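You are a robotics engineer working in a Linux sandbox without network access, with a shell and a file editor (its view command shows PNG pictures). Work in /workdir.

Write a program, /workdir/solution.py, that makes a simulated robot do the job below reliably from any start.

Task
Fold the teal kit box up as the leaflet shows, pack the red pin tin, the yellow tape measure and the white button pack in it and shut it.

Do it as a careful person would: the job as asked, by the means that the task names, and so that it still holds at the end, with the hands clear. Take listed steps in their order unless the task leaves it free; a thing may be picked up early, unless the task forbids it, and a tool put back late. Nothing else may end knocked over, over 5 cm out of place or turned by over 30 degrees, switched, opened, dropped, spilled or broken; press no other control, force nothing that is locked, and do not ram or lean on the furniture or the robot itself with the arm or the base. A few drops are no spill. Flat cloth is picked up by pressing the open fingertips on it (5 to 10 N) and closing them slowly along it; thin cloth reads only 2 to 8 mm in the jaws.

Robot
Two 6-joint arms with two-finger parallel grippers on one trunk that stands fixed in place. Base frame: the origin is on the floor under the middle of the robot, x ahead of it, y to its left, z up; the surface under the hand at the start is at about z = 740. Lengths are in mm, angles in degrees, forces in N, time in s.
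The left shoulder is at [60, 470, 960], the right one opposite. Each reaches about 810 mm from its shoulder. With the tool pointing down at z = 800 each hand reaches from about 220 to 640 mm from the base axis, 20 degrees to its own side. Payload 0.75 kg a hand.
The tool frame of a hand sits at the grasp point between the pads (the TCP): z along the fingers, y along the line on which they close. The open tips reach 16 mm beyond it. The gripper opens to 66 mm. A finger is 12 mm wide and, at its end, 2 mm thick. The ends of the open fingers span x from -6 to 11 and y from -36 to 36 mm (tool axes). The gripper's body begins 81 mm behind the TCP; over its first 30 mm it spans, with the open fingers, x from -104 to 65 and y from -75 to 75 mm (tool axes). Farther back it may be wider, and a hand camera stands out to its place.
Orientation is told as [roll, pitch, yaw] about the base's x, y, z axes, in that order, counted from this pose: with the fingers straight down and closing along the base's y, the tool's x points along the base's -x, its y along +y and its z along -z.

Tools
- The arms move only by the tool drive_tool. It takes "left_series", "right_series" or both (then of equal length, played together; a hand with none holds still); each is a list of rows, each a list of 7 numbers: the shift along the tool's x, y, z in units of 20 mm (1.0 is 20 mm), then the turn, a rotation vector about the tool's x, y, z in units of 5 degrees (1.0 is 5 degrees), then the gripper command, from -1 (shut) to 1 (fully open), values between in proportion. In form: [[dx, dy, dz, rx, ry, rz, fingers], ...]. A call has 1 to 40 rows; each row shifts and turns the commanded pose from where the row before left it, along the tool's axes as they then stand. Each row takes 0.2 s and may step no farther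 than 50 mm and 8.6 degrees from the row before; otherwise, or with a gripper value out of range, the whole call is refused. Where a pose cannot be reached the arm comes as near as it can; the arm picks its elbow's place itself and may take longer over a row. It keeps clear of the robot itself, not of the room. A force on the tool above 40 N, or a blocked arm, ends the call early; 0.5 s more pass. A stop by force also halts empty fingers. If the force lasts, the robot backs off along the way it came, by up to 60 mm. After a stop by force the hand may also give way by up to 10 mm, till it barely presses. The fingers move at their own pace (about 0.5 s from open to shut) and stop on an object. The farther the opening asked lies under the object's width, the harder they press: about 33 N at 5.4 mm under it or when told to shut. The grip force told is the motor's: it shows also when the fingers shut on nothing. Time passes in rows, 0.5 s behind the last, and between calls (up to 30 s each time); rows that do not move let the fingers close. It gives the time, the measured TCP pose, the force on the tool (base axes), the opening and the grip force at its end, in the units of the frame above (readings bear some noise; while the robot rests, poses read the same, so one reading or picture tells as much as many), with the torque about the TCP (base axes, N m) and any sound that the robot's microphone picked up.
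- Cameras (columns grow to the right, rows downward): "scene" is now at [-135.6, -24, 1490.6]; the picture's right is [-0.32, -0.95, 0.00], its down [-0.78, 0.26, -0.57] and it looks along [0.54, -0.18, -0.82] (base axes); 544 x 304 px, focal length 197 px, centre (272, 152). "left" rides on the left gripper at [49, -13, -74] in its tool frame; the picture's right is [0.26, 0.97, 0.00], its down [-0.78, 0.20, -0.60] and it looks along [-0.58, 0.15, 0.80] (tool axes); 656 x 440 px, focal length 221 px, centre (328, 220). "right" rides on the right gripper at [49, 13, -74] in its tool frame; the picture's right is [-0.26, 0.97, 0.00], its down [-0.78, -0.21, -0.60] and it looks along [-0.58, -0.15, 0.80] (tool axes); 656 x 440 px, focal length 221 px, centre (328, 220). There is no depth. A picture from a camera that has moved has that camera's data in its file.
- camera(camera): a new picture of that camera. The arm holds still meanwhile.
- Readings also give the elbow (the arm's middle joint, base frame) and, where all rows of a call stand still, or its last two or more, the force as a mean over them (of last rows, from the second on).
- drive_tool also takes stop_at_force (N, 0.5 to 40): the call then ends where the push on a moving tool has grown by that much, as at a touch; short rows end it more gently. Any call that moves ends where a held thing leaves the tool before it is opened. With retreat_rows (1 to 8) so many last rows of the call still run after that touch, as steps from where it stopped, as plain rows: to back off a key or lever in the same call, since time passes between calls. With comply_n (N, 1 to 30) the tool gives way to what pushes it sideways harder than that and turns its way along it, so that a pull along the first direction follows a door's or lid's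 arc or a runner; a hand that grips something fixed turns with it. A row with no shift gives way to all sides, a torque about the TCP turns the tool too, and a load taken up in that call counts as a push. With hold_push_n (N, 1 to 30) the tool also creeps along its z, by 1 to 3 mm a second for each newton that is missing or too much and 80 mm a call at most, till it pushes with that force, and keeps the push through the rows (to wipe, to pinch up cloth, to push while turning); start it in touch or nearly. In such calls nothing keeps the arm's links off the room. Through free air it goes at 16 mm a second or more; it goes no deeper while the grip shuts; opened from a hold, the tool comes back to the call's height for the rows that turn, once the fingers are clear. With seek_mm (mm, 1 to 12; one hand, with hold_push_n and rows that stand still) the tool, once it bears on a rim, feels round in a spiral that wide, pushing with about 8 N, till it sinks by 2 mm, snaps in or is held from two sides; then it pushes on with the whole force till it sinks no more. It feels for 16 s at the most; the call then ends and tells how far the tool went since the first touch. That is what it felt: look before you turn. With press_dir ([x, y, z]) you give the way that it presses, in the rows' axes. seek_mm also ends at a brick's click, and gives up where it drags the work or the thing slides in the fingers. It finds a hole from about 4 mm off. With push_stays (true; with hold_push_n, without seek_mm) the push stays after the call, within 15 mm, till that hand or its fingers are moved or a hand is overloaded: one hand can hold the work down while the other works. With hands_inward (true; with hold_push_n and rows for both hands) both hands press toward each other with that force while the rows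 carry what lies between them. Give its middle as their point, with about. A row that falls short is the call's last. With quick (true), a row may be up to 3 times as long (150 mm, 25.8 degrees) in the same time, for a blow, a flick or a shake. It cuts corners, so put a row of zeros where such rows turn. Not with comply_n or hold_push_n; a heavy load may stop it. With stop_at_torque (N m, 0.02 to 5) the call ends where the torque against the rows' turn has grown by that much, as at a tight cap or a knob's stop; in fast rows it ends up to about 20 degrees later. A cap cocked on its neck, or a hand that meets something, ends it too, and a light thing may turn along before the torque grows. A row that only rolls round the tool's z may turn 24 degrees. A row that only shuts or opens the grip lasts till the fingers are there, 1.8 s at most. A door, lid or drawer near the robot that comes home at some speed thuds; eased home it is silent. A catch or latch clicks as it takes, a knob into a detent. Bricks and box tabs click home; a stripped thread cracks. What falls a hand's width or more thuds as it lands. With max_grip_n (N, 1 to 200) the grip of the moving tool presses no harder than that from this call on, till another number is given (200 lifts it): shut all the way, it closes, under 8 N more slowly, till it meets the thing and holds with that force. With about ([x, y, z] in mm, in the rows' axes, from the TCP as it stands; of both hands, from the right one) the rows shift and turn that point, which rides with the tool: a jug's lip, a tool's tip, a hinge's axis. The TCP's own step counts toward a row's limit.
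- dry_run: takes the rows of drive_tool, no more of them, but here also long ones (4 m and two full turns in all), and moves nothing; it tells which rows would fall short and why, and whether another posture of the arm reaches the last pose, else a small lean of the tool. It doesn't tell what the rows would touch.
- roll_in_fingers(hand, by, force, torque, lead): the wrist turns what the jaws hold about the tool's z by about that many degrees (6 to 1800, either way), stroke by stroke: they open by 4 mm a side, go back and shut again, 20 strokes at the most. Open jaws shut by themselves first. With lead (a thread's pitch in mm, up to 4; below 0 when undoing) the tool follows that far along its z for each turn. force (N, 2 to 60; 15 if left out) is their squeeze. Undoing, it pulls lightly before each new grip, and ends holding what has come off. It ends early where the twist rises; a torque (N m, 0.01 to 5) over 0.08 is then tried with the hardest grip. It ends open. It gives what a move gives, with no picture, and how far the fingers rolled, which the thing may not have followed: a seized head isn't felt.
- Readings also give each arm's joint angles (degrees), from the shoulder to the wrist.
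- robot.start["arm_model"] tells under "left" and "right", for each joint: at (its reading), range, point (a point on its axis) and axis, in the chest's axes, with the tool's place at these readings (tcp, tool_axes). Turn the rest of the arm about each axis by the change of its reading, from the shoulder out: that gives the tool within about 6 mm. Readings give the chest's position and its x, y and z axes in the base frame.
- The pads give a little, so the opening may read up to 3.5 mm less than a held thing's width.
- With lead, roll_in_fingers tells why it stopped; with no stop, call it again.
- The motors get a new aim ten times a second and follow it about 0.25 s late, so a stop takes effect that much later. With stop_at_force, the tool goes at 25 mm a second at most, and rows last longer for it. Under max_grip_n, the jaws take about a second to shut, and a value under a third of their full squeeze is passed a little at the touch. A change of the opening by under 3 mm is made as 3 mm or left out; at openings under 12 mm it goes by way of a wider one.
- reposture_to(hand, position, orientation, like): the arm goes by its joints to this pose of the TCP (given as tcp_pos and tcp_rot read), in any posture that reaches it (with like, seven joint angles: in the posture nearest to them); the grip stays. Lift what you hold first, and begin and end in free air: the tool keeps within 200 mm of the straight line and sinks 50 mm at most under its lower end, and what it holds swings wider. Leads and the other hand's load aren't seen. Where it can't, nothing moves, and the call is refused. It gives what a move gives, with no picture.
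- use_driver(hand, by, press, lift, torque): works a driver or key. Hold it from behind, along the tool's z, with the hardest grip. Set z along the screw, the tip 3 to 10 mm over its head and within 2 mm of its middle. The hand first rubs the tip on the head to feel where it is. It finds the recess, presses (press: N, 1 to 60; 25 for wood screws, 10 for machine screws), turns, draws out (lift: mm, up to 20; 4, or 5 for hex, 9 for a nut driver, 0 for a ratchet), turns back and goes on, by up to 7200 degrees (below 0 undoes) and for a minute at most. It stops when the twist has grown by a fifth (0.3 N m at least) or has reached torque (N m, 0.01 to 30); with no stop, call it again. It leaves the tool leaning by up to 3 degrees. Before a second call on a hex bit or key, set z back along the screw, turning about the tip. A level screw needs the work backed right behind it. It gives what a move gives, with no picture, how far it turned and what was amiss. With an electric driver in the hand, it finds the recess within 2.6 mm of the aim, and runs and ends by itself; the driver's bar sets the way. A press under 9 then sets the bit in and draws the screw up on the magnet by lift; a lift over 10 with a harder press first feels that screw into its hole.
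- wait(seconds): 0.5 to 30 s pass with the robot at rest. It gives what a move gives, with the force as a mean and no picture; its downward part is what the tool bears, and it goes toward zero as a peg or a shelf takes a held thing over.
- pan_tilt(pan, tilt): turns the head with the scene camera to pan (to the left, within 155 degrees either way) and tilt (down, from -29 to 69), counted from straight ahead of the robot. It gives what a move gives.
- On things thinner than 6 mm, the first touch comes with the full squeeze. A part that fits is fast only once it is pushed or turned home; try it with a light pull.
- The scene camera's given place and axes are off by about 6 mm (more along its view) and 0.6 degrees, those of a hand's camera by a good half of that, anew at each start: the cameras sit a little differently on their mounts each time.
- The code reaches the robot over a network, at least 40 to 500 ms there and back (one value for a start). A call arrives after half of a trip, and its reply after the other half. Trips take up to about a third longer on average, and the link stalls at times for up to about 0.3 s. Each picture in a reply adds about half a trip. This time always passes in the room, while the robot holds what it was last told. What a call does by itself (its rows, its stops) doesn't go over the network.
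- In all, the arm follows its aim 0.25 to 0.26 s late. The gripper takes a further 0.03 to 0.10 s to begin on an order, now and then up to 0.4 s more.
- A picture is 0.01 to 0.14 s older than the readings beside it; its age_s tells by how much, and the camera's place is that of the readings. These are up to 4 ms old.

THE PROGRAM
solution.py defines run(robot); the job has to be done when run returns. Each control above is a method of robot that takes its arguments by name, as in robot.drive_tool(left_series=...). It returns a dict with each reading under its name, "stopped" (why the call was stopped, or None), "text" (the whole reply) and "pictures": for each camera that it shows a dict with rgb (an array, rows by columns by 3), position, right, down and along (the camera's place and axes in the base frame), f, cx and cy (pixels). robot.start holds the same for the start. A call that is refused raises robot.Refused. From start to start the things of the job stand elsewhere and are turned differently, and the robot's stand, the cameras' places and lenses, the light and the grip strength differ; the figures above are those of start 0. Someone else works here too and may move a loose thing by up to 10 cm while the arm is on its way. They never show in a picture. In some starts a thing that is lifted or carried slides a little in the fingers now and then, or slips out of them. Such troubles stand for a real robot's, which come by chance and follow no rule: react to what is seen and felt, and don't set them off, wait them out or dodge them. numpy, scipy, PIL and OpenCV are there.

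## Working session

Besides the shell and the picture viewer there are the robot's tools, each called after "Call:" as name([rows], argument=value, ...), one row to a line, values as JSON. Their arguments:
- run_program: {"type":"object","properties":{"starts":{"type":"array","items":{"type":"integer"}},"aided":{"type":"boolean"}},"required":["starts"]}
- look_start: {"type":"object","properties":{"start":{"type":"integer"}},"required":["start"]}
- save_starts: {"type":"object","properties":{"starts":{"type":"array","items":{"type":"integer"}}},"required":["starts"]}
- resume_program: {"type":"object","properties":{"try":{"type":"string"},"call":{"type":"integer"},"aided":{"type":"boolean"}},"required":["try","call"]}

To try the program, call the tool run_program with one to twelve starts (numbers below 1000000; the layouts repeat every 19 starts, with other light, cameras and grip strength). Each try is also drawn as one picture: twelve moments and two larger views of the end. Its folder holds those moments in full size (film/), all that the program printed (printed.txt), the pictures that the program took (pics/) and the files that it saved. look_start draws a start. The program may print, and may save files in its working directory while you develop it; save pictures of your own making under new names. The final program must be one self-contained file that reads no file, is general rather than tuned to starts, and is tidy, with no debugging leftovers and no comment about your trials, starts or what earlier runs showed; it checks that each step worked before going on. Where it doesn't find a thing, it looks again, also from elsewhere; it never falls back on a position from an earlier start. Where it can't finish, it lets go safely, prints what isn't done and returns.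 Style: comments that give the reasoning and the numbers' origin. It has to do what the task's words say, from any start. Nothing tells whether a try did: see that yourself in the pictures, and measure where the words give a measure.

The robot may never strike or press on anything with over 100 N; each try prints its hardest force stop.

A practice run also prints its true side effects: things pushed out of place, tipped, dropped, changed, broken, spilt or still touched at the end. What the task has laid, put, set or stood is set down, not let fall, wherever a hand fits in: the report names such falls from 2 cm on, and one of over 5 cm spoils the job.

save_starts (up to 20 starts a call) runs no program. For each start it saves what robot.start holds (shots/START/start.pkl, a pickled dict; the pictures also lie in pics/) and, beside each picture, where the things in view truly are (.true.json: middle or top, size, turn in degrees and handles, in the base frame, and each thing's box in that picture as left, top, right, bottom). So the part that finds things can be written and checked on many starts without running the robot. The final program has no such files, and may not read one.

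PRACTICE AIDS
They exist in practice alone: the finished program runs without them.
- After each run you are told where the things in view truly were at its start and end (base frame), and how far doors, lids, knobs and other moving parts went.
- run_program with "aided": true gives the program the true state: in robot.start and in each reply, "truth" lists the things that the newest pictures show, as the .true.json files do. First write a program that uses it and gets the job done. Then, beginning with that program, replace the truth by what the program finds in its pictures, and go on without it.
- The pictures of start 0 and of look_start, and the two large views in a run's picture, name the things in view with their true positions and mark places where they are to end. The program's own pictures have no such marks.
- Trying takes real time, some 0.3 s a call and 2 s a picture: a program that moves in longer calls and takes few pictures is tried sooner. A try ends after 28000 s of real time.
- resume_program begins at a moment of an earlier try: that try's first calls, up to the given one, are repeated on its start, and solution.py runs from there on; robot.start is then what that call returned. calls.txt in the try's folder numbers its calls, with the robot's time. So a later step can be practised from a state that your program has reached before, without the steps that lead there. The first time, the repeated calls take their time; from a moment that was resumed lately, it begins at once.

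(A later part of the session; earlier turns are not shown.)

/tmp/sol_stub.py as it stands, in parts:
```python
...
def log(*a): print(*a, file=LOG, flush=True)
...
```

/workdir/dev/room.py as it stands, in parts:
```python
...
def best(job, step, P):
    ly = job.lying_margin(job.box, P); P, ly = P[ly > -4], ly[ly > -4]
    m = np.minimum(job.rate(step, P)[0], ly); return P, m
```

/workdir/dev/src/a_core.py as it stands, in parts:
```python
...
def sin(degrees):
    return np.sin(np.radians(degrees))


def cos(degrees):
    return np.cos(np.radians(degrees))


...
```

```bash
cd /workdir/dev; cat src/c_motion.py
```

```text
# ---------------------------------------------------------------------------------------------
# Moving. Plans are made for the true fingertips; the calibration turns them into joint angles,
# and the command leads those by each joint's sag and friction.
# ---------------------------------------------------------------------------------------------
FULL_OPENING = 66.0
# Motor torque for each degree that a joint is held off its command (N m).
JOINT_STIFFNESS = vec(1.2, 3.9, 3.3, 0.3, 1.8, 0.3)


class Pose:
    """Where the fingertips are to be: their middle, the tool's axes, their opening (mm), and the
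    force (N) and moment (N mm) with which they are to bear on what they touch there."""

    def __init__(self, p, R, opening, push=(0, 0, 0), twist=(0, 0, 0)):
        self.p, self.R, self.opening = np.array(p, float), R, opening
        self.push, self.twist = np.array(push, float), np.array(twist, float)

    def but(self, **changes):
        return Pose(**{**vars(self), **changes})

    def shifted(self, by):
        return self.but(p=self.p + by)

    def free(self, above=0.0):
        return self.but(p=self.p + above * Z, push=0 * Z, twist=0 * Z)

    def placed(self, placing):
        """From the frame of a box to that of the room; for an array of placings, a stack of poses."""
        R = rot(Z, placing[..., 2])
        return Pose(R @ self.p + placing * [1, 1, 0], R @ self.R, self.opening, R @ self.push, R @ self.twist)

    def finger(self, direction):
        """The tip of the finger that lies toward a direction."""
        return self.p + self.R[:, 1] * np.sign(self.R[:, 1] @ direction) * self.opening / 2

    def steps_to(self, other, step):
        """How many rows lead to another pose, at step mm a row (a degree counts as 4 mm)."""
        turn = length(turn_of(other.R @ self.R.T))
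        return int(np.ceil(max(length(other.p - self.p), 4 * turn, abs(other.opening - self.opening) / 2,
                               length(other.push - self.push), 1e-6) / step))

    def toward(self, other, share):
        between = {key: value + (vars(other)[key] - value) * share for key, value in vars(self).items()}
        return Pose(**{**between, 'R': turn_by(turn_of(other.R @ self.R.T) * share) @ self.R})


def aim(heading, elevation, spin=0.0):
    """Tool axes for fingers that point toward a heading and so many degrees below the level. With no
    spin they close level and the hand camera is underneath; with 90 they close in an upright plane."""
    return rot(Z, heading) @ rot(Y, elevation - 90) @ rot(Z, spin) @ FINGERS_DOWN


def inside_range(q):
    """By how many degrees the joint that is nearest to an end of its range stays short of it."""
    return np.minimum(q - JOINT_RANGE[:, 0], JOINT_RANGE[:, 1] - q).min(-1)


class Arm:
    def __init__(self, hand, reply):
        self.hand, self.cal, self.offset = hand, Calibration(hand), np.zeros(3)
        # For each joint: its steady lag and its lag by friction (degrees), and how sure these are.
        self.lag = np.column_stack([np.zeros(6), [0.3, 0.65, 0.55, 0.1, 0.15, 0.4]])
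        self.doubt = np.tile(np.diag([0.5, 0.2]) ** 2, (6, 1, 1))
        # The commands that the rows of the last call left, and how much further (mm) it has learnt to keep off the deck.
        self.trail, self.wary = [], 0.0
        self.read(reply)
        self.restart(reply)

    def read(self, reply):
        self.q = joint_angles(self.hand, *read_pose(reply, self.hand))
        self.opening = reply[self.hand + '_opening']
        self.force = np.array(reply[self.hand + '_contact_force'])
        # A wrist that has passed through the straight is bent backward; plans and calibration do not hold for that.
        self.flipped = reply[self.hand + '_joint angles'][5] < -3

    def restart(self, reply, command=None):
        """At the start and after a stop by force, the robot takes the measured pose as its command."""
        self.command = command or read_pose(reply, self.hand)
        self.goal, self.sense, self.ahead = self.pose, np.zeros(6), np.zeros(3)
        self.doubt[:, 0, 0] += 0.3 ** 2

    def correct(self, offset):
        """Takes the hand to lie so far from where its calibration has it, as its camera shows hereabouts."""
        self.cal.values[6:9] += offset - self.offset
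        self.goal, self.offset = self.goal.shifted(offset - self.offset), offset

    @property
    def pose(self):
        return Pose(*self.cal.tip(self.q), self.opening)

    def joints(self, pose):
        return self.cal.joints(pose.p, pose.R)

    def reaches(self, pose):
        return inside_range(self.joints(pose)) > 1

    def swing(self, start, end):
        """Poses from one to another, on the way that turns each joint evenly."""
        first, last = self.joints(start), self.joints(end)
        count = max(start.steps_to(end, 30), int(np.abs(last - first).max() / 7) + 1)
        return [Pose(*self.cal.tip(first + (last - first) * t), start.opening + (end.opening - start.opening) * t)
                for t in np.linspace(0, 1, count + 1)]

    def give(self, q, pose):
        """How far the joints yield to the load on the fingertips."""
        p, R, joints = chain(self.hand, q)
        moments = [np.sum(axis * (np.cross(p + R @ TIP - point, pose.push) + pose.twist), -1) for point, axis in joints]
        return np.stack(moments, -1) / 1000 / JOINT_STIFFNESS

    def rows(self, path, quick=False):
        """The rows of drive_tool for a list of poses. Keeps track of the command that they leave."""
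        rows, last, self.trail = [], self.q, []
        for pose in path:
            q = self.joints(pose)
            self.sense = np.clip(self.sense + (q - last) / 0.08, -1, 1)
            p, R, _ = chain(self.hand, q + self.lag[:, 0] + self.lag[:, 1] * self.sense + self.give(q, pose))
            shift, turn = (p - self.command[0]) @ self.command[1], turn_of(self.command[1].T @ R)
            # A row may be 50 mm and 8.6 degrees long, a quick one thrice that; the next row makes up for the rest.
            share = min(1, (3 if quick else 1) / max(length(shift) / 49, length(turn) / 8.4, 0.1))
            self.command = (self.command[0] + self.command[1] @ shift * share, self.command[1] @ turn_by(turn * share))
            grip = np.clip(2 * pose.opening / FULL_OPENING - 1, -1, 1)
            rows.append([float(v) for v in (*(shift * share / 20), *(turn * share / 5), grip)])
            self.doubt[:, 0, 0] += 0.04 ** 2 * length(shift) / 10
            self.trail.append(self.command)
            self.goal, last = pose, q
        return rows

    def learn(self, before):
        """After a move through free air, a Kalman filter takes the miss of each joint into its lags."""
        behind = joint_angles(self.hand, *self.command) - self.q
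        # More force than the joints' friction can account for means that the air was not free.
        if length(self.force) > 19:
            return
        # With the wrist nearly straight, its two rolls cannot be told apart.
        for j in range(6) if self.q[4] > 20 else (0, 1, 2):
            seen = vec(1, self.sense[j])
            surprise = behind[j] - seen @ self.lag[j]
            slid = (self.q[j] - before[j]) * self.sense[j] > 0.05
            if abs(self.sense[j]) == 1 and (slid or surprise * self.sense[j] > 0):
                gain = self.doubt[j] @ seen / (seen @ self.doubt[j] @ seen + 0.1 ** 2)
                self.lag[j] += gain * np.clip(surprise, -1.5, 1.5)
                self.lag[j, 1] = np.clip(self.lag[j, 1], 0, 1.3)
                self.doubt[j] += np.diag([0.04, 0.015]) ** 2 - np.outer(gain, seen @ self.doubt[j])


class Body:
    """The robot: both arms and the cameras."""

    def __init__(self, robot):
        self.robot, self.reply = robot, robot.start
        self.arms = {hand: Arm(hand, robot.start) for hand in HANDS}
        self.scene_error = np.zeros(6)
        self.heard, self.looked = '', False

    def play(self, paths, free=False, **options):
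        """Runs a list of poses, one for each row, on one or both hands. Tells whether it ran to its end."""
        count, first = max(map(len, paths.values())), 0
        paths = {hand: path + path[-1:] * (count - len(path)) for hand, path in paths.items()}
        for hand, path in paths.items():
            if min(inside_range(self.arms[hand].joints(pose)) for pose in path) < -8.5:
                raise Stopped(f'the {hand} arm does not reach far enough')
        while first < count:
            before = {hand: self.arms[hand].q for hand in paths}
            series = {hand + '_series': self.arms[hand].rows(path[first:first + 40], 'quick' in options)
                      for hand, path in paths.items()}
            self.reply = self.robot.drive_tool(**series, **options)
            text = self.reply['text']
            self.heard, self.looked = self.heard + text, False
            for arm in self.arms.values():
                arm.read(self.reply)
            short = re.search(r'as far as the arm can: row (\d+)', text)
            if self.reply['stopped'] or short:
                for hand in paths:
                    arm = self.arms[hand]
                    # A row that falls short ends the call as well, but leaves the command as near to its own as may be.
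                    arm.restart(self.reply, None if self.reply['stopped'] or free else arm.trail[int(short.group(1)) - 1])
                    if re.search(f"{hand} hand out of reach.*robot's body", text):
                        arm.wary = min(arm.wary + 4, 8)
                # A flap that slides off a finger counts as a lost load; that is no reason to stop.
                lost = re.search(r'stopped in row (\d+).*left the tool', text)
                if not lost or free:
                    return False
                first += max(int(lost.group(1)) - 2, 1)
                continue
            if any(self.arms[hand].flipped for hand in paths):
                return False
            for hand in paths if free else ():
                self.arms[hand].learn(before[hand])
            first += 40
        return True

    def path(self, hand, poses, step):
        path, last = [], self.arms[hand].goal
        for pose in poses:
            count = last.steps_to(pose, step)
            path += [last.toward(pose, (i + 1) / count) for i in range(count)]
            last = pose
        return path

    def move(self, hand, *poses, step=4.0, **options):
        """Takes a hand through poses at step mm a row, where it may touch things."""
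        return self.play({hand: self.path(hand, poses, step)}, **options)

    def release(self, hand, *poses, step=4.0, **options):
        """Like move, for jaws that open while a finger bears on something. They answer a row sooner than the arm, so they are told a row later."""
        path = self.path(hand, poses, step)
        return self.play({hand: [pose.but(opening=before.opening) for pose, before in zip(path + path[-1:], [self.arms[hand].goal] + path)]}, **options)

    def follow(self, hand, poses, every=1, limit=(14, 10), step=6.0, **options):
        """Takes a hand through poses under load. The arm is soft, so after every few poses its command is
        set further ahead by a share of what it lacks, up to a limit (mm; sideways, and up or down)."""
        arm = self.arms[hand]
        for first in range(0, len(poses), every):
            some = poses[first:first + every]
            if not self.move(hand, *[pose.shifted(arm.ahead) for pose in some], step=step, **options):
                raise Stopped(f'the {hand} hand was stopped')
            ahead = arm.ahead + 0.65 * (some[-1].p - arm.pose.p)
            arm.ahead = vec(*ahead[:2] * min(1, limit[0] / max(length(ahead[:2]), 1e-6)), np.clip(ahead[2], -limit[1], limit[1]))

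    def fly(self, hand, *poses, step=20.0, within=None):
        """Takes a hand through poses in free air, and then closes in on the last to within so many mm."""
        arm, path = self.arms[hand], self.path(hand, poses, step)
        arm.ahead = np.zeros(3)
        done = self.play({hand: path + path[-1:]}, free=True)
        for _ in range(4):
            if not done or within is None or length(arm.pose.p - poses[-1].p) < within:
                break
            done = self.play({hand: [poses[-1]] * 2}, free=True)
        if not done:
            raise Stopped(f'the {hand} hand was stopped on its way')

    def reposture(self, hand, pose):
        """Takes a hand to a pose by its joints, in the posture that the plans assume."""
        arm = self.arms[hand]
        q = arm.joints(pose)
        p, R, _ = chain(hand, q)
        with suppress(self.robot.Refused):
            self.reply = self.robot.reposture_to(hand=hand, position=p.tolist(), like=np.insert(q, 2, 0).tolist(),
                                                 orientation=Rotation.from_matrix(R @ FINGERS_DOWN).as_euler('xyz', degrees=True).tolist())
            arm.read(self.reply)
            arm.restart(self.reply, None if self.reply['stopped'] else (p, R))

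    def look(self, name):
        reply = self.robot.camera(camera=name)
        picture, self.heard = reply['pictures'][name], self.heard + reply['text']
        if name not in HANDS:
            return View(name, picture)
        return View(name, picture, self.arms[name].q, self.arms[name].opening, self.arms[name].cal.mount())

    def camera(self, view):
        return self.arms[view.name].cal.camera(view.q) if view.name in HANDS else moved(view.given, self.scene_error)
```

```bash
cd /workdir/dev; cat sec; cat spy.py | head -150; grep -n "slide\|tow\|best_placing" ../runs/063_start204/log.txt | tail -40 | cut -c1-220
```

```text
#!/bin/bash
# sec RUNDIR_SUFFIX from-regex lines width
sed 's/  */ /g; s/\[ /[/g; s/ \]/]/g' $(ls -d /workdir/runs/$1* | tail -1)/log.txt | awk -v n=${3:-30} "/$2/{f=1} f&&c<n{print; c++}" | sed 's/\.\([] ]\)/\1/g' | cut -c1-${4:-130}


# ------------------------------- development only -------------------------------
import pickle, glob, time, sys, types, traceback
np.set_printoptions(suppress=True, precision=1, linewidth=200)
T0 = time.time()
LOG = open('log.txt', 'w')
def log(*a): print(*a, file=LOG, flush=True)
SHORT = {'left side': 'near', 'right side': 'far', 'left front ear': 'near front ear', 'right front ear': 'far front ear', 'left back ear': 'near back ear',
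         'right back ear': 'far back ear', 'front wall': 'front', 'wall top': 'top', 'inner wall': 'inner', 'back wall': 'back', 'lid': 'lid', 'left lid wing': 'near wing', 'right lid wing': 'far wing'}
ABBR = {'far': 'F', 'near': 'N', 'front': 'fr', 'top': 'to', 'inner': 'in', 'back': 'ba', 'lid': 'li', 'tuck': 'tu', 'far wing': 'Fw', 'near wing': 'Nw', 'far front ear': 'Ff', 'near front ear': 'Nf', 'far back ear': 'Fb', 'near back ear': 'Nb'}
class Spy:
    def __init__(s, robot, n=0):
        s.robot = robot; s.start = robot.start; s.Refused = robot.Refused; s.n = n; s.truth = robot.start.get('truth'); s.last = robot.start; s.bad = 0; s.known = {}; s.things = {}; s.shown = {}; s.note()
    def __getattr__(s, name):
        def call(**kw):
            r = getattr(s.robot, name)(**kw); s.n += 1; s.truth = r.get('truth', s.truth); s.note()
            if 'left_tcp_pos' in r: s.last = r
            if r.get('t', 0) > VARIANT.get('limit', 1e9) or time.time() - T0 > VARIANT.get('wall', 1e9): raise RuntimeError('time cap')
            extra = [l for l in r['text'].split('\n') if not l.startswith(('t:', 'left_', 'right_', 'chest', 'left joints', 'right joints', 'head', 'taken', 'stops so far'))]
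            if extra: log('   !', s.n, str(extra)[:220])
            return r
        return call
    def note(s):
        for t in s.truth or []:
            s.things[t['name']] = t
            if t['name'] == 'teal kit box': s.known.update(x=t['centre'][0], y=t['centre'][1], yaw=t['yaw'], z=t['centre'][2], tilt=t['tilt'])
            elif 'now' in t and t['name'].startswith('teal'): s.known[SHORT.get(t['name'][13:], 'tuck')] = t['now']
    def state(s): return {k: v for k, v in s.known.items() if k not in ('z', 'tilt')}
    def brief(s, full=False):
        out = [f'{ABBR.get(k, k)}={v:g}' for k, v in s.known.items() if (abs(v) > .5 and (k != 'z' or v > 742) if full else abs(v - s.shown.get(k, 0)) >= 1)]
        s.shown.update({k: v for k, v in s.known.items() if full or abs(v - s.shown.get(k, 0)) >= 1}); return ' '.join(out)
JOB = None
def who():
    skip = ('play', 'spy_play', 'move', 'fly', 'follow', 'release', 'who', '<listcomp>', '<dictcomp>', 'spy_look', 'look')
    return next(f'{f.name}' for f in traceback.extract_stack()[::-1] if f.name not in skip)
_play = Body.play
def spy_play(self, paths, free=False, **options):
    try: done = _play(self, paths, free, **options)
    except Stopped as e: log('   ! ', who(), e); raise
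    box = JOB.box if JOB else None; parts = []
    for h in paths:
        a = self.arms[h]; R = box.R if box else np.eye(3)
        parts.append(f"{h[0]} {np.round(box.local(a.pose.p) if box else a.pose.p).astype(int)} e{(a.pose.p - a.goal.p + a.ahead) @ R} F{np.round(a.force @ R).astype(int)} o{a.opening:.0f} g{self.reply[h + '_gripper_force']:.0f}")
    log(' ', self.robot.n, who(), *parts, '|', self.robot.brief()); return done
Body.play = spy_play
PICS = []
_look = Body.look
def spy_look(self, name):
    view = _look(self, name)
    PICS.append(dict(n=self.robot.n, name=name, q=view.q, opening=view.opening, truth=dict(self.robot.known), things=dict(self.robot.things), who=[f.name for f in traceback.extract_stack()[-9:-1]], prior=JOB.box.state if JOB and JOB.box else None,
                     cal={h: a.cal.values for h, a in self.arms.items()}, arms={h: (a.q, a.opening) for h, a in self.arms.items()}, scene_error=self.scene_error, frame=getattr(JOB, 'frame', None), doubt=dict(JOB.doubt), locked=(), known=dict(JOB.known)))
    return view
Body.look = spy_look
def timed(cls, name, show=lambda *a: ''):
    f = getattr(cls, name)
    def g(self, *a, **k):
        t = time.process_time(); log(f'>{name}', *[x for x in a if isinstance(x, (str, int, float, np.ndarray))]); r = f(self, *a, **k)
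        if show(r) != '': log(f'<{name}', show(r), f'cpu {time.process_time() - t:.1f}')
        return r
    setattr(cls, name, g)
timed(Placer, 'best_placing', lambda r: str(r)); timed(Folder, 'stroke'); timed(Folder, 'lift'); timed(Tray, 'push_ear'); timed(Tray, 'roll_front'); timed(Tray, 'crease_front'); timed(Lid, 'raise_back'); timed(Lid, 'push_shut'); timed(Packer, 'bring'); timed(Packer, 'slid', lambda r: str(r)); timed(Room, 'back_off'); timed(Room, 'look_around'); timed(Placer, 'slide')
_choose = Placer.choose
def spy_choose(self, step):
    r = _choose(self, step); log('  margin', step.__qualname__.split('.')[0], round(r[0], 1)); return r
Placer.choose = spy_choose
def _mod():
    m = types.ModuleType('solmod'); sys.modules['solmod'] = m
    for k, v in list(globals().items()):
        if isinstance(v, type) and v.__module__ in (__name__, 'solmod', 'builtins') and k[0].isupper(): v.__module__ = 'solmod'; setattr(m, k, v)
def save(job, name):
    _mod(); body = job.body; r, rep = body.robot, body.reply; body.robot = None; body.reply = {k: v for k, v in rep.items() if k != 'pictures'}
    pickle.dump((r.n, r.known, r.things, job), open(f'ck_{name}.pkl', 'wb')); body.robot = r; body.reply = rep; log('CHECKPOINT', name, 'call', r.n, 't', rep['t'], r.brief(True))
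def job_from(robot, run, name):
    global JOB
    _mod(); n, known, things, JOB = pickle.load(open(glob.glob(f'/workdir/runs/{run}*/ck_{name}.pkl')[0], 'rb'))
    JOB.body.robot = Spy(robot, n); JOB.body.robot.known = {**known, **JOB.body.robot.known}; JOB.body.robot.things = {**things, **JOB.body.robot.things}; return JOB
def to_seen(job, p, yaw):
    """true frame -> the frame of the calibration"""
    true, seen = job.frame; d = seen[2] - true[2]
    return (rot(Z, d) @ (vec(p[0], p[1], 0) - true * [1, 1, 0]) + seen * [1, 1, 0])[:2], yaw + d
774:  686 tow r [73 -9 39] e[22.1 -0.4  6.1] F[14 10 -5] o2 g18 | x=288 y=-42 yaw=-23 z=751 tilt=2 ba=-1.3
775:  687 tow r [72 -9 39] e[21.3 -0.7  5.6] F[18  7  0] o2 g19 | x=287
776:  688 tow r [72 -9 38] e[21.3 -0.8  5.4] F[20  8  1] o2 g19 | z=750
777:  689 tow r [73 -9 38] e[21.4 -0.9  5.1] F[18  8  0] o2 g18 | 
778:  690 tow r [72 -9 38] e[21.3 -1.   4.8] F[18  6  1] o2 g18 | 
779:  691 tow r [51 -8 65] e[-0.3  0.1 -0. ] F[11  2 -4] o48 g6 | x=292 y=-44 z=765 tilt=10
780:  692 tow r [ 47 -10 106] e[-4.2 -2.1 -3.2] F[ 5  0 -4] o47 g2 | x=299 y=-47 yaw=-24 z=787 tilt=23
783:>best_placing
784:<best_placing [264. -40. -25.] cpu 1.9
785:>slide [264. -40. -25.]
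789:>best_placing
790:<best_placing [264. -40. -25.] cpu 2.0
791:>slide [264. -40. -25.]
794:  701 tow r [91  1 63] e[ 1.6  1.  -0.3] F[1 3 2] o46 g0 | 
795:  702 tow r [71  5 29] e[-17.9   4.5   0.4] F[0 0 2] o46 g0 | 
796:  703 tow r [96  0 27] e[ 6.8 -0.1 -2.4] F[-1 -5  2] o2 g28 | x=308 y=-47 yaw=-21 z=743 tilt=1
797:  704 tow r [ 76 -14  37] e[24.3 -0.6  3.5] F[14 11 -4] o2 g18 | x=289 y=-46 yaw=-25 z=745 tilt=2
798:  705 tow r [ 76 -16  35] e[24.2 -2.8  2.5] F[16  3  0] o2 g18 | x=288 y=-47 z=744 tilt=1
799:  706 tow r [ 76 -17  34] e[23.8 -3.4  0.7] F[18  2 -1] o2 g18 | x=287 z=743
800:  707 tow r [ 75 -17  34] e[23.7 -3.7  1.2] F[22  5 -4] o2 g18 | y=-48 yaw=-26 z=744
801:  708 tow r [ 76 -16  37] e[23.8 -2.5  3.9] F[22  9 -5] o2 g18 | x=288 y=-47 yaw=-25 z=745 tilt=2 ba=-1.1
802:  709 tow r [ 52 -12  65] e[0.4 1.1 0.2] F[12  2 -4] o48 g6 | x=293 y=-46 yaw=-24 z=761 tilt=10
803:  710 tow r [ 43 -11 111] e[-8.7  2.   2.5] F[ 9  2 -1] o47 g4 | x=298 z=787 tilt=25
806:>best_placing
807:<best_placing [264. -40. -25.] cpu 1.9
808:>slide [264. -40. -25.]
811:  716 tow r [62  4 60] e[-28.6   2.9  -3.2] F[1 1 2] o46 g0 | 
812:  717 tow r [90 -2 60] e[-0.8 -2.9 -2.9] F[ 0  1 -5] o46 g0 | 
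813:  718 tow r [76  6 65] e[-14.    5.5   2.3] F[ 3  5 -4] o46 g0 | 
814:  719 tow r [93 -1 65] e[ 3.  -1.8  1.8] F[-1 -3  2] o46 g0 | 
815:  720 tow r [80  4 61] e[-10.7   3.1  -1.6] F[ 0 -1  2] o46 g0 | 
816:  721 tow r [93  0 29] e[ 2.7 -1.2 -0.2] F[0 2 2] o46 g0 | 
817:  722 tow r [86  2 28] e[-4.7  1.5 -0.7] F[-2 -7  2] o2 g25 | x=289 y=-49 z=742
818:  723 tow r [85 -2 37] e[26.6 -0.7  3.8] F[12 10 -4] o2 g19 | y=-51 yaw=-25 z=749 tilt=1 ba=-1.1
819:  724 tow r [85 -3 36] e[26.5 -2.1  2.8] F[18 12 -3] o2 g19 | x=288
820:  725 tow r [85 -4 36] e[26.3 -2.2  2.7] F[16  9  0] o2 g18 | z=748
821:  726 tow r [85 -4 35] e[26.2 -2.7  2.4] F[19  9  0] o2 g19 | x=287
822:  727 tow r [85 -4 35] e[26.3 -2.6  2. ] F[20  8 -1] o2 g19 | y=-52
823:  728 tow r [63 -4 67] e[ 4.4 -3.2  1.6] F[10  3 -3] o48 g5 | x=294 y=-53 z=764 tilt=10
824:  729 tow r [ 57  -5 110] e[-1.8 -3.9  1.3] F[ 8  2 -2] o48 g3 | x=299 y=-56 yaw=-26 z=789 tilt=24
```

```bash
cd /workdir/dev; for s in 190 192 193 194 196 197 198 202 204 205 206 207; do echo == $s; grep -n "> slide\|>> slide\| slide(" ../runs/063_start$s/log.txt | cut -c1-160; done | head -120; cat src/f_stroke.py
```

```text
== 190
== 192
== 193
== 194
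== 196
== 197
== 198
== 202
== 204
== 205
== 206
== 207


# ---------------------------------------------------------------------------------------------
# Folding a flap with one hand. One fingertip pins the card just inside the crease, the other takes
# the flap's edge, and the hand leans over about the first; so the blank is not pushed about.
# ---------------------------------------------------------------------------------------------
# A crease that was bent to an angle springs back to SET_SHARE of what lay beyond SET_FROM degrees.
SET_SHARE, SET_FROM = 0.6, 14.0
# A crease's spring (N mm for each degree and each mm of its length).
CREASE_STIFFNESS = 0.047
# At a greater lean the rail of the fingers would come down on the card.
MOST_LEAN = 50.0
# Under this angle a flap's rim sticks to the finger that presses on it (friction 0.7); above, it slides.
STICKING = 33.0
# A fingertip sinks into what it presses on by 1 mm for 17 N. With the outer tip so much lower than the inner
# one (mm), it bears two thirds of the load, and so reaches down to the very bottom of a flat flap's rim.
DIP = 3.5
# For each flap: where along its crease it may be taken, the heading of a hand that closes across it, and its span.
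GRIPS = {'far': ((0, 55, -55), -90, 51), 'near': ((0, 55, -55), -90, 51),
         'far wing': ((-205, -240), -90, 43), 'near wing': ((205, 240), -90, 43), 'tuck': ((0, 40, -40), 0, 44)}


def set_after(bend):
    return SET_SHARE * (bend - SET_FROM)


def crease_moment(name, now, bend):
    """What it takes (N mm) to bend a crease that rests at one angle to another."""
    panel = PANELS[name]
    return CREASE_STIFFNESS * np.ptp(panel.outline @ panel.axis[:2]) * max(bend - max(now, set_after(bend)), 0)


class Stroke:
    """One stroke on a flap, at a place along its crease."""

    def __init__(self, box, name, along):
        panel, (_, heading, self.span) = PANELS[name], GRIPS[name]
        self.name, self.set = name, max(box[name], 0.0)
        self.outward, self.axis = box.R @ panel.outward, box.R @ panel.axis
        self.crease = box.at(*(panel.crease + along * panel.axis)[:2], CARD)
        self.upright = aim(box['yaw'] + heading, 90)
        if self.set < STICKING:
            # The open jaws have to span the inner tip's inset and the flap, with some mm to spare.
            self.inset = min(62 - self.span * cos(self.set), 15)
            self.opening = self.inset + self.span * cos(self.set) + 3.5
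        else:
            # The outer tip has to come down beyond the flap's edge, which is less sure when it is raised.
            beyond = self.span * cos(self.set) + 4 + 4 * sin(self.set)
            self.inset = min(FULL_OPENING - beyond, 42)
            self.opening = min(self.inset + beyond + 1, FULL_OPENING)
        # A new crease takes 4 N at the rim, and a fingertip holds on a rim with 0.3 of the squeeze.
        self.squeeze = np.interp(self.set, [2, 10], [16, 8])
        self.lean = np.interp(self.inset, [26, 42], [MOST_LEAN, 42])
        self.hover = self.pose(-3, self.opening, 0).but(opening=FULL_OPENING).free(80)

    def pose(self, lean, opening, press, bend=0.0, drag=0.0, outer=0.0):
        """The inner tip is on the card, and the hand drags away from the flap with so many N. The outer tip
        bears a share of the press."""
        turn = rot(self.axis, lean)
        half = turn @ self.outward * opening / 2
        # As the flap leans over, the outer tip's push passes ever nearer to the inner tip.
        moment = crease_moment(self.name, self.set, bend) * np.clip(1 + self.inset * cos(bend) / 40, 0, 1)
        return Pose(self.crease - self.inset * self.outward + half, turn @ self.upright, opening,
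                    -press * Z - drag * self.outward, np.cross(half, press * Z) * (1 - 2 * outer) + self.axis * moment)

    def pinned_at(self, pose):
        """Takes the crease to lie by the inner tip of a pose; the blank moves with that tip."""
        self.crease = self.crease + (pose.finger(-self.outward) + self.inset * self.outward - self.crease) * [1, 1, 0]

    def opening_for(self, lean, bend):
        """The opening at which the outer finger holds the flap at an angle, by its face or else by its tip."""
        crease = vec(self.inset * cos(lean) - CARD / 2 * sin(lean), -self.inset * sin(lean) - CARD / 2 * cos(lean))
        along = vec(cos(bend - lean), sin(bend - lean))
        root = crease + CARD / 2 * vec(along[1], -along[0])
        edge = root + self.span * along
        tip = root + along * min(self.span, -root[1] / max(along[1], 0.01))
        return max(edge[0] - 0.1 * edge[1], tip[0])

    def holding(self, lean, bend, press, drag=0.0, under=0.0, outer=0.0):
        """The jaws hold the flap at an angle, and are asked for so many mm less than that takes."""
        opening = self.opening_for(lean, bend)
        return self.pose(lean, opening, press, bend, drag, outer).but(opening=opening - under)

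    def carried(self, lean):
        """The flap's angle at a lean, while its edge sticks to the finger where it was caught."""
        sine = (self.span * sin(self.set) + self.inset * sin(lean)) / self.span
        return max(self.set, lean + min(np.degrees(np.arcsin(min(sine, 1))), 60))


def strokes_on(name):
    """The step of folding a flap: the strokes that it takes from here on, at any place along the crease."""
    def step(box):
        points = raised(box, [part for part, panel in PANELS.items() if name in (part, panel.parent)])
        for hand in HANDS if name in ('far', 'near') else ('left',):
            for along in GRIPS[name][0]:
                now, last = Stroke(box, name, along), Stroke(box.but({name: max(box[name], 70)}), name, along)
                # The leans lie close together, since the wrist may come near to straight at any of them.
                poses = [now.hover, now.pose(-3, now.opening, 20, outer=0.5),
                         *(now.holding(lean, now.carried(lean), 16) for lean in (10, 19, 27, 35, 43, now.lean)), last.holding(last.lean, 140, 14)]
                yield Way((hand, along), {hand: poses}, clearance(poses, points))
    return step


class Folder(Placer):
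    # The hand's true lean is known to a degree or so; what a failed catch shows of it goes into the next.
    dip = DIP

    def set_astride(self, hand, stroke):
        """Sets the fingertips down on both sides of a flat flap. Gives the lean and the press, or None if it is stopped."""
        body, arm = self.body, self.arms[hand]
        lean, press = -np.degrees(self.dip / stroke.opening), 13
        for again in (False, True, True):
            if not body.move(hand, stroke.pose(lean, stroke.opening, press, outer=0.6), step=4):
                return None
            # The force that is read includes the joints' friction, and must stay well under the robot's stop at 40 N.
            press = np.clip(press + 28 - length(arm.force), 12, 22)
            lack = self.dip - (arm.pose.finger(-stroke.outward) - arm.pose.finger(stroke.outward))[2]
            if again and abs(lack) < 0.4:
                break
            lean -= np.clip(1.3 * lack, -1.2, 1.2)
        return lean, press

    def catch_rim(self, hand, stroke):
        """The inner tip pulls the rim against the outer finger. Gives the press that it then has, or None if that fails."""
        body, arm = self.body, self.arms[hand]
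        if stroke.set > 8:
            press = 13
            body.move(hand, stroke.pose(0, stroke.opening, press), step=4)
            catch = [stroke.holding(0, stroke.set, press, 2, under) for under in (-2, 0, 2, 5, 8, 11, 11, 11)]
        else:
            astride = self.set_astride(hand, stroke)
            if astride is None:
                return None
            lean, press = astride
            catch = [stroke.holding(lean + more, stroke.set, press, 3, under, outer) for more, under, outer in
                     ((0.6, 0, 0.3), (0.6, 3, 0.3), (0, 3, 0.6), (0, 6, 0.6), (0, 13, 0.6), (0.7, 13, 0.4), (1.5, 13, 0.15), (2.2, 13, 0), (3, 13, 0))]
        if not body.play({hand: catch}, max_grip_n=stroke.squeeze):
            return None
        if body.reply[hand + '_gripper_force'] < 2:
            # If the hand has gone outward, the inner tip has slid over the card; if not, the outer one over the rim.
            self.dip = np.clip(self.dip + (-1.4 if (arm.pose.p - catch[-1].p) @ stroke.outward > 3 else 0.7), 0.5, 5.5)
            return None
        stroke.inset = np.clip(stroke.inset + arm.opening + 1 - stroke.opening_for(0, stroke.set), 3, 22)
        stroke.pinned_at(arm.pose)
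        return press

    def lean_over(self, hand, stroke, press):
        """The jaws squeeze the rim so hard that friction lifts it as the hand leans; hardest and slowest till a new crease
        has given, at about 20 degrees. Gives the lean that is reached and whether the rim came along."""
        stages = [(stroke.squeeze, np.arange(2, 28, 2.5)), (7, (30, 35, 40, 45, 50))]
        for squeeze, leans in stages if stroke.set < 8 else [(stroke.squeeze, (2, 6, 11, 16, 21, 26, 32, 38, 44, 50))]:
            path = [stroke.holding(a, stroke.carried(a), press - max(a - 25, 0) / 5, 3, 8) for a in leans]
            if not self.body.play({hand: path}, max_grip_n=squeeze) or self.body.reply[hand + '_gripper_force'] < 1.5:
                return leans[-1], False
        return leans[-1], True

    @guarded
    def lift(self, name, hand, along):
        """Raises a flap from the table. Each lean leaves it higher, so the next catches its rim further up on the finger."""
        body, arm, stroke = self.body, self.arms[hand], Stroke(self.box, name, along)
        start, crease = stroke.pose(-3, stroke.opening, 0), stroke.crease
        self.expect({name: self.box[name]}, moved=12)
        body.fly(hand, start.free(10 + stroke.span * sin(stroke.set)), within=1.8)
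        body.move(hand, start, step=4)
        press = self.catch_rim(hand, stroke)
        if press:
            lean, caught = self.lean_over(hand, stroke, press)
            # A leaning fingertip bites into the card. So it stays where it is till the hand is upright again.
            stroke.pinned_at(arm.pose)
            body.move(hand, stroke.pose(lean * 0.6, arm.opening + 3 * caught, 6), stroke.pose(0, arm.opening + 9 * caught, 3), step=20)
            self.box = self.box.placed(self.box.placing + stroke.crease - crease)
            if caught:
                self.expect({name: set_after(stroke.carried(lean))})
            else:
                self.dip = min(self.dip + 0.4, 5.5)
        here = arm.pose.but(opening=arm.goal.opening)
        body.move(hand, here, here.free(8), here.but(opening=FULL_OPENING).free(16), step=6)
        body.fly(hand, stroke.hover.shifted(stroke.crease - crease))
        self.observe(hand)

    @guarded
    def stroke(self, name, hand, along, bend, squeeze):
        """Takes a flap that stands steeply enough to slide on the finger, and bends it far over."""
        body, arm, stroke = self.body, self.arms[hand], Stroke(self.box, name, along)
        lean, reached, start = stroke.lean, stroke.carried(stroke.lean), stroke.pose(-2, stroke.opening, 0)
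        body.fly(hand, start.free(stroke.span * sin(stroke.set) + 12), within=1.5)
        body.fly(hand, start.free(10), step=10, within=2.5)
        # A side's ears meet the walls' panels at 140 degrees, and are bent back a little.
        self.expect({ear: min(self.box[ear], -15) for ear in EARS if PANELS[ear].parent == name}, 18)
        self.expect({name: max(stroke.set, min(set_after(bend), 85))}, moved=12)
        body.move(hand, start, stroke.pose(0, stroke.opening, 16), step=4)
        path = [stroke.holding(a, stroke.carried(a), 16 - a / 25) for a in np.linspace(0, lean, 11)]
        if body.move(hand, *path, step=16, max_grip_n=18):
            folding = [stroke.holding(lean, a, 14) for a in np.arange(bend, min(reached, bend - 1), -6)[::-1]]
            body.play({hand: body.path(hand, folding, 10) + folding[-1:] * 3}, max_grip_n=squeeze)
        # A leaning fingertip that is driven into the card sticks in it. So the press comes off before the jaws open.
        wide = np.minimum(stroke.opening_for(lean, reached) + vec(0, 6, 14), FULL_OPENING)
        for _ in range(3):
            if body.release(hand, stroke.pose(lean, arm.opening, 2).but(opening=arm.goal.opening), stroke.pose(lean, wide[0], 2), step=5):
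                break
        body.move(hand, stroke.pose(lean - 22, wide[1], 5), stroke.pose(lean - 32, wide[2], 0), stroke.pose(8, stroke.opening, 0).free(8), step=12)
        body.fly(hand, stroke.hover)
        self.observe(hand)

    def lift_flap(self, name, later):
        self.dip = DIP
        for _ in range(14):
            if self.box[name] >= STICKING:
                return
            self.lift(name, *self.get_ready(strokes_on(name), later))
        if self.box[name] < STICKING:
            raise Failed(f'the {name} flap does not come off the table')

    def fold(self, name, strokes, enough, bend, squeeze, later):
        """Strokes a flap till some strokes have left it at a sufficient angle; a second one adds about 5 degrees."""
        for _ in range(strokes + 3):
            self.lift_flap(name, later)
            self.stroke(name, *self.get_ready(strokes_on(name), later), bend, squeeze)
            strokes -= self.box[name] >= enough
            if not strokes:
                break
        if self.box[name] < enough - 5:
            raise Failed(f'the {name} flap does not stay folded')
```

```bash
cd /workdir/dev; sed -n 1,200p src/a_core.py | grep -n "HALF_\|TABLE\|Panel(" | head -30; cat > /tmp/corner.py <<'E'
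import re,glob,numpy as np
rows=[]
for f in sorted(glob.glob('/workdir/runs/0[4-6]*/log.txt')):
    st={}; best=None
    for line in open(f):
        if '|' not in line and 'CHECKPOINT' not in line: continue
        for k,v in re.findall(r'(\w+)=(-?[\d.]+)',line): st[k]=float(v)
        if st.get('N',0)>75 and 'x' in st and 'y' in st:
            a=np.radians(st.get('yaw',0))
            cs=[(st['x']+u*np.cos(a)-v*np.sin(a), st['y']+u*np.sin(a)+v*np.cos(a)) for u in(-88,) for v in(-65,65)]
            c=min(cs)
            if best is None or c[0]<best[0]: best=(*c,st['x'],st['y'],st.get('yaw',0))
    if best: rows.append((best,f[14:-8]))
for b,f in sorted(rows)[:30]: print(np.round(b),f)
E
python3 /tmp/corner.py; for s in 190 192 193 194 196 197 198 202 204 205 206 207; do echo $s $(grep "^>slide" ../runs/063_start$s/log.txt | sed 's/>slide//; s/\.//g; s/  */ /g' | tr '\n' ' '); done
```

```text
13:TABLE = 740.0
159:HALF_WIDTH, HALF_DEPTH, WALL = 89.0, 76.6, 51.0
184:        Panel('floor', None, (0, 0), (0, 0), both([(89.8, -HALF_DEPTH), (89.8, HALF_DEPTH)])),
185:        Panel('front', 'floor', (0, -HALF_DEPTH), (0, -1), both([(89.8, TOP_CREASE), (89.8, -HALF_DEPTH)])),
186:        Panel('top', 'front', (0, TOP_CREASE), (0, -1), both([(89.8, INNER_CREASE), (89.8, TOP_CREASE)])),
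187:        Panel('inner', 'top', (0, INNER_CREASE), (0, -1), both([(83.2, INNER_END), (86.1, INNER_CREASE)])),
188:        Panel('back', 'floor', (0, HALF_DEPTH), (0, 1), both([(89.8, HALF_DEPTH), (89.8, LID_CREASE)])),
189:        Panel('lid', 'back', (0, LID_CREASE), (0, 1), both([(85, LID_CREASE), (85, TUCK_CREASE)])),
190:        Panel('tuck', 'lid', (0, TUCK_CREASE), (0, 1), both([(80.3, TUCK_CREASE), (68.2, TUCK_END)]))]
192:        panels.append(Panel(name, 'floor', (s * HALF_WIDTH, 0), (s, 0), [
193:            (s * u, v) for u, v in [(HALF_WIDTH, -74), (140, -74), (140, 74), (HALF_WIDTH, 74)]]))
195:            panels.append(Panel(f'{name} {end} ear', name, (0, t * EAR_CREASE), (0, t), [
198:        panels.append(Panel(f'{name} wing', 'lid', (s * WING_CREASE, 0), (s, 0), [
[176. 341. 283. 317.  24.] 059_start67
[177. -40. 279.   0. -15.] 063_start197
[179. -57. 285. -32. -23.] 063_start204
[185. -58. 292. -36. -25.] 063_start193
[185. -47. 284.   0. -11.] 063_start206
[ 186. -166.  275. -103.   -1.] 052_start40
[187. -12. 287.  32. -13.] 052_start36
[187. 376. 287. 331.  12.] 059_start38
[188. 206. 293. 235. -21.] 059_start45
[ 188. -311.  288. -266.  -12.] 052_start33
[190. 567. 281. 507.   3.] 052_start39
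[196. 124. 289. 181.  -5.] 062_start58
[196. 124. 290. 179.  -6.] 062_start67
[197.  -7. 302.  24. -20.] 063_start205
[206. 184. 309. 222. -16.] 063_start190
[208. -54. 307.  -7. -11.] 052_start37
[209. 191. 307. 142.  10.] 063_start194
[210. 162. 303. 219.  -5.] 062_start38
[211.  74. 301. 136.  -2.] 040_start111
[214.  90. 307. 147.  -5.] 059_start46
[216. 298. 312. 246.   8.] 059_start53
[217.  70. 315. 119. -10.] 063_start198
[218.  12. 308.  74.  -2.] 059_start66
[219. 215. 314. 161.   7.] 059_start51
[220. 140. 312.  81.   4.] 052_start47
[223. 132. 330. 108.  24.] 046_start130
[227. 125. 333. 100.  23.] 045_start130
[230. 150. 320. 212.  -2.] 040_start99
[231. 253. 331. 208.  12.] 052_start32
[238. 170. 336. 121.  10.] 063_start196
190 [324 200 0] [330 220 43] [342 240 47] [378 320 -20] [336 160 0] [312 220 -15] [342 120 5] [324 120 -5] [348 100 5] [360 60 5] [360 40 5] [360 40 5] [360 60 5] [360 40 5] [366 40 5] [372 40 5] [360 40 -5]
192 [432 100 45] [396 100 5] [390 100 -5] [396 80 -5] [360 60 -5]
193 [318 60 227] [324 60 237] [402 180 0] [384 100 0] [384 100 0] [312 -40 -20] [300 -40 -25] [306 -40 -25] [312 -40 -25] [330 -40 -15]
194 [288 80 255] [300 80 295] [360 340 -30] [330 40 5] [360 20 10] [342 120 10] [336 120 10] [330 120 10] [318 120 10] [318 120 10] [360 180 5] [354 160 5] [366 180 5] [354 180 5] [360 180 5] [360 180 5] [348 160 5] [342 160 5] [354 160 10] [342 160 5] [348 160 5] [348 160 5] [336 160 -10] [330 160 -15]
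196 [306 180 -175] [336 220 -153] [378 300 -20] [354 100 0] [366 160 0] [354 100 5] [342 120 10] [366 80 5] [366 80 5] [354 100 0] [360 100 0] [360 100 -5]
197 [312 80 -12] [318 100 13] [360 380 -30] [336 100 5] [300 200 -5] [360 120 10] [336 120 15] [342 120 15] [342 120 15] [342 120 15] [342 120 15] [276 0 -15] [264 0 -20] [264 0 -20] [264 0 -20]
198 [330 180 -14] [390 180 5] [378 120 0] [318 120 -10] [318 120 -5] [336 20 -10] [336 20 -10]
202 [390 80 10] [402 80 10] [402 40 5]
204 [324 140 25] [312 120 113] [324 120 114] [378 260 -15] [342 80 0] [342 80 10] [342 80 5] [360 40 5] [270 -40 -25] [270 -40 -25] [270 -20 -25] [270 -20 -25] [264 -20 -25] [270 -40 -25] [264 -40 -25] [264 -40 -25] [264 -40 -25] [264 -40 -25]
205 [306 220 108] [312 180 207] [366 380 -25] [336 120 5] [300 20 -5] [354 100 5] [330 100 5] [342 100 5] [354 40 5] [354 40 5] [306 40 -10] [312 20 -15] [294 20 -20] [324 20 -10]
206 [360 120 -43] [378 140 15] [354 80 -5] [366 120 20] [318 -20 -15] [324 -20 -15] [312 -20 -15]
207 [330 80 78] [324 80 129] [378 320 -20] [354 60 5] [378 160 10] [372 160 5] [384 160 10] [378 60 10] [384 60 0] [378 40 0]
```

```bash
cd /workdir/dev; grep -n "margin\|^>\|^<\|CHECKPOINT\|!" ../runs/063_start204/log.txt | awk -F: '$1>660' | cut -c1-150 | head -70; echo; grep -n "margin\|^>\|^<\|CHECKPOINT" ../runs/063_start197/log.txt | tail -42 | cut -c1-120; cat stub.py; grep -n "class Leaflet" -A75 src/b_x_things.py | grep -n "def gap" -A14
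```

```text
661:  margin strokes_on -7.1
662:>best_placing
663:<best_placing [270. -40. -25.] cpu 1.7
664:>slide [270. -40. -25.]
680:  margin strokes_on -13.6
681:>best_placing
682:<best_placing [270. -20. -25.] cpu 1.7
683:>slide [270. -20. -25.]
698:  margin strokes_on -13.2
699:>best_placing
700:<best_placing [270. -20. -25.] cpu 1.8
701:>slide [270. -20. -25.]
705:  margin strokes_on -14.8
706:>best_placing
707:<best_placing [264. -20. -25.] cpu 1.8
708:>slide [264. -20. -25.]
727:  margin strokes_on -13.8
728:  margin strokes_on -13.8
732:  margin strokes_on -15.5
733:  margin strokes_on -15.5
735:>back_off
739:>look_around
743:  margin strokes_on -15.3
744:>best_placing
745:<best_placing [270. -40. -25.] cpu 1.9
746:>slide [270. -40. -25.]
761:  margin strokes_on -12.3
762:>best_placing
763:<best_placing [264. -40. -25.] cpu 1.9
764:>slide [264. -40. -25.]
782:  margin strokes_on -18.1
783:>best_placing
784:<best_placing [264. -40. -25.] cpu 1.9
785:>slide [264. -40. -25.]
788:  margin strokes_on -16.6
789:>best_placing
790:<best_placing [264. -40. -25.] cpu 2.0
791:>slide [264. -40. -25.]
805:  margin strokes_on -15.9
806:>best_placing
807:<best_placing [264. -40. -25.] cpu 1.9
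808:>slide [264. -40. -25.]
826:  margin strokes_on -21.5
827:  margin strokes_on -21.5

814:  margin strokes_on -8.8
815:>lift far wing left -205
831:  margin strokes_on -7.0
832:>best_placing
833:<best_placing [264.   0. -20.] cpu 1.0
834:>slide [264.   0. -20.]
852:>look_around
856:  margin strokes_on -25.0
857:>best_placing
858:<best_placing [264.   0. -20.] cpu 1.1
859:>slide [264.   0. -20.]
874:  margin strokes_on -25.0
875:>best_placing
876:<best_placing None cpu 0.8
877:  margin strokes_on -25.0
878:>best_placing
879:<best_placing None cpu 0.8
880:  margin strokes_on -25.0
881:>best_placing
882:<best_placing None cpu 0.9
883:  margin strokes_on -25.0
884:  margin strokes_on -25.0
886:>back_off
890:>look_around
894:  margin strokes_on -13.5
895:>best_placing
896:<best_placing [264.   0. -20.] cpu 0.9
897:>slide [264.   0. -20.]
916:  margin strokes_on -23.8
917:>best_placing
918:<best_placing None cpu 0.8
919:  margin strokes_on -23.8
920:>best_placing
921:<best_placing None cpu 0.9
922:  margin strokes_on -23.8
923:>best_placing
924:<best_placing None cpu 0.9
925:  margin strokes_on -23.8
926:>best_placing
927:<best_placing None cpu 0.9
928:  margin strokes_on -23.8
929:  margin strokes_on -23.8
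# kinematic dry run of the whole job: python3 stub.py STARTS...
import os, sys, pickle, json, glob, time
os.makedirs('/tmp/off', exist_ok=True); os.chdir('/tmp/off')
exec(open('/tmp/sol_stub.py').read())
TP = np.load('/workdir/dev/trueposes.npy')
STEPS = ('go', 'tow', 'drag', 'lift', 'stroke', 'push_ear', 'crease_front', 'roll_front', 'raise_back', 'push_shut', 'bring', '<module>')
class Kin:
    Refused = ZeroDivisionError
    def __init__(s, n):
        s.start = pickle.load(open(f'/workdir/shots/{n}/start.pkl', 'rb')); s.pose = {h: read_pose(s.start, h) for h in HANDS}; s.open = {h: 66 for h in HANDS}; s.t = 0; s.pics = 0; s.low = {}
        s.start['truth'] = [t for f in glob.glob(f'/workdir/shots/{n}/pics/*.true.json') for t in json.load(open(f))['things']]
    def reply(s):
        r = dict(stopped=None, text='t: 0', t=s.t)
        for h, (p, R) in s.pose.items():
            r.update({h + '_tcp_pos': p, h + '_tcp_rot': Rotation.from_matrix(R @ FINGERS_DOWN).as_euler('xyz', degrees=True), h + '_opening': s.open[h], h + '_contact_force': np.zeros(3), h + '_gripper_force': 5, h + '_joint angles': [50] * 7})
        return r
    def drive_tool(s, **kw):
        for h in HANDS:
            for row in kw.get(h + '_series', []):
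                p, R = s.pose[h]; s.pose[h] = (p + R @ np.array(row[:3]) * 20, R @ turn_by(np.array(row[3:6]) * 5)); s.open[h] = (row[6] + 1) * 33
                q = joint_angles(h, *s.pose[h]); k = next(f.name for f in traceback.extract_stack()[::-1] if f.name in STEPS) if q[4] < 11 else None
                if k: s.low[h[0] + k] = min(s.low.get(h[0] + k, 99), round(q[4]))
                assert length(np.array(row[:3])) <= 2.5 and length(np.array(row[3:6])) <= 1.72
        s.t += 0.2 * len(kw.get('left_series', kw.get('right_series'))) + 0.7
        return s.reply()
    def camera(s, camera): s.pics += 1; return {**s.reply(), 'pictures': s.start['pictures']}
def give(self, q, pose): return _give(self, q, pose) * (np.ndim(q) > 1)
_give = Arm.give; Arm.give = give
def observe(self, *hands, **kw):
    self.box = Box({k: np.float64(v) for k, v in self.box.state.items()}); self.body.looked = True; self.body.robot.robot.pics += len(hands) + 1; self.doubt = dict(self.DRIFT)
    for e in EARS:
        if -20 < self.box[e] < -3: self.box = self.box.but({e: -30 if 'far' in e else -38})
    for w in ('far wing', 'near wing', 'tuck', 'far', 'near'):
        if self.box[w] == 85: self.box = self.box.but({w: 91 if 'wing' in w else 85})
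Room.observe = observe
def spot(self, name, sights, *a):
    t = self.body.robot.things[name]; return self.things.get(name, Thing(name, (*t['centre'][:2], 749), t['yaw']))
Packer.spot = spot; Packer.holds = lambda s, n: True; Packer.slid = lambda *a: 0 * Z; Board.find = classmethod(lambda c, s: None)
Room.sight = lambda s, n: None
_pinch = Tray.pinch_front; Tray.pinch_front = lambda s, a: (_pinch(s, a), setattr(s.body, 'heard', 'click click'))[0] * 0
_slide = Placer.slide
def slide(self, placing): self.slides.append((0, np.round(placing).astype(int).tolist())); _slide(self, placing)
Placer.slide = slide
_ready = Placer.get_ready
def ready(self, step, *a):
    r = _ready(self, step, *a); m = _choose(self, step)[0]
    if m < 2: self.worst.append((step.__qualname__[:6], round(m)))
    return r
Placer.get_ready = ready
for n in map(int, sys.argv[1:]):
    LOG = open(f'log{n}.txt', 'w'); t0 = time.time()
    robot = Kin(n); JOB = job = Job(Body(Spy(robot))); job.slides = []; job.worst = []
    for a in job.arms.values(): a.lag[:] = 0; a.learn = lambda b: None
    job.box = Box(dict(zip(('x', 'y', 'yaw'), TP[n][:3]))); job.frame = (job.box.placing,) * 2
    T = job.body.robot.things
    T.setdefault('box leaflet', dict(centre=(632, 147, 0) if n == 16 else (max(TP[n][0] + 247, 570), 140, 0), yaw=-90))
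    if 'notions board' not in T: T['notions board'] = dict(centre=(vec(*T['red pin tin']['centre']) + T['white button pack']['centre']) / 2, yaw=T['red pin tin']['yaw'] - 3)
    t = T['box leaflet']; job.leaflet = Leaflet(vec(*t['centre']) - rot(Z, t['yaw'] + 90) @ X * 96, t['yaw'] + 90)
    t = T.get('notions board'); job.board = Board(t['centre'], t['yaw'])
    for k in SIZES:
        if k not in T: T[k] = dict(centre=2 * vec(*t['centre']) - next(T[o]['centre'] for o in SIZES if o in T and o[0] != 'y') if k[0] != 'y' else t['centre'], yaw=t['yaw'], tilt=0, foot_top_z=[749, 769])
    for h in HANDS[::-1]: job.body.fly(h, job.PARK[h])
    save = lambda *a: None
    try: stages(job)
    except Exception as e: print('ERR', repr(e))
    _mod(); job.body.robot = None; pickle.dump((job.box.state, job.leaflet, job.board), open(f'end{n}.pkl', 'wb'))
    print(n, 'foot', round(job.leaflet.foot[0]), 't', round(robot.t), 'pics', robot.pics, 'cpu', round(time.time() - t0), np.round(TP[n][:3]), [s[1] for s in job.slides], robot.low, 'worst', job.worst)
18:89-    def gap(self, points, beside=0.0):
19-90-        local = (points - self.foot) @ self.R
20-91-        local[..., 0] = local[..., 0] * cos(30) - local[..., 2] * sin(30)
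21-92-        return block_gap(local, vec(0, -210 - beside, -50), vec(400, 210 + beside, 265 + beside)) - 4
22-93-
23-94-    def blank_out(self, view, camera):
24-95-        """Its drawings are teal as well; patches of teal that lie wholly on it are not to be taken for the box."""
25-96-        corners = self.foot + np.array([(y, up, 0) for y in (-210, 210) for up in (0, 306)]) @ self.SHEET @ self.R.T
26-97-        sheet = cv2.fillConvexPoly(np.zeros_like(view.kind), shape_in(view, camera, corners), 1)
27-98-        count, patches = cv2.connectedComponents(np.uint8(view.kind == TEAL), connectivity=4)
28-99-        on, off = (np.bincount(patches[sheet == side], minlength=count) for side in (1, 0))
29-100-        view.kind[(patches > 0) & (on > 20 * off)[patches]] = UNSEEN
30-101-
31-102-
32-103-class Board:
--
45:116-    def gap(self, points):
46-117-        return block_gap((points - self.centre) @ self.R, vec(-50, -135, -50), vec(50, 135, 31))
47-118-
48-119-
49-120-class Thing:
50-121-    """A thing to be packed: the middle of its underside, and the direction of its length."""
51-122-
52-123-    def __init__(self, name, foot, yaw):
53-124-        self.name, self.foot, self.yaw = name, np.array(foot, float), yaw
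54-125-        self.length, self.width, self.height = SIZES[name]
55-126-
56-127-    @classmethod
57-128-    def find(cls, name, sights, level, middle, spans, on_card=False):
58-129-        """Looks for it within spans of a placing. Gives it, and how well it shows."""
59-130-        long, wide, high = SIZES[name]
```

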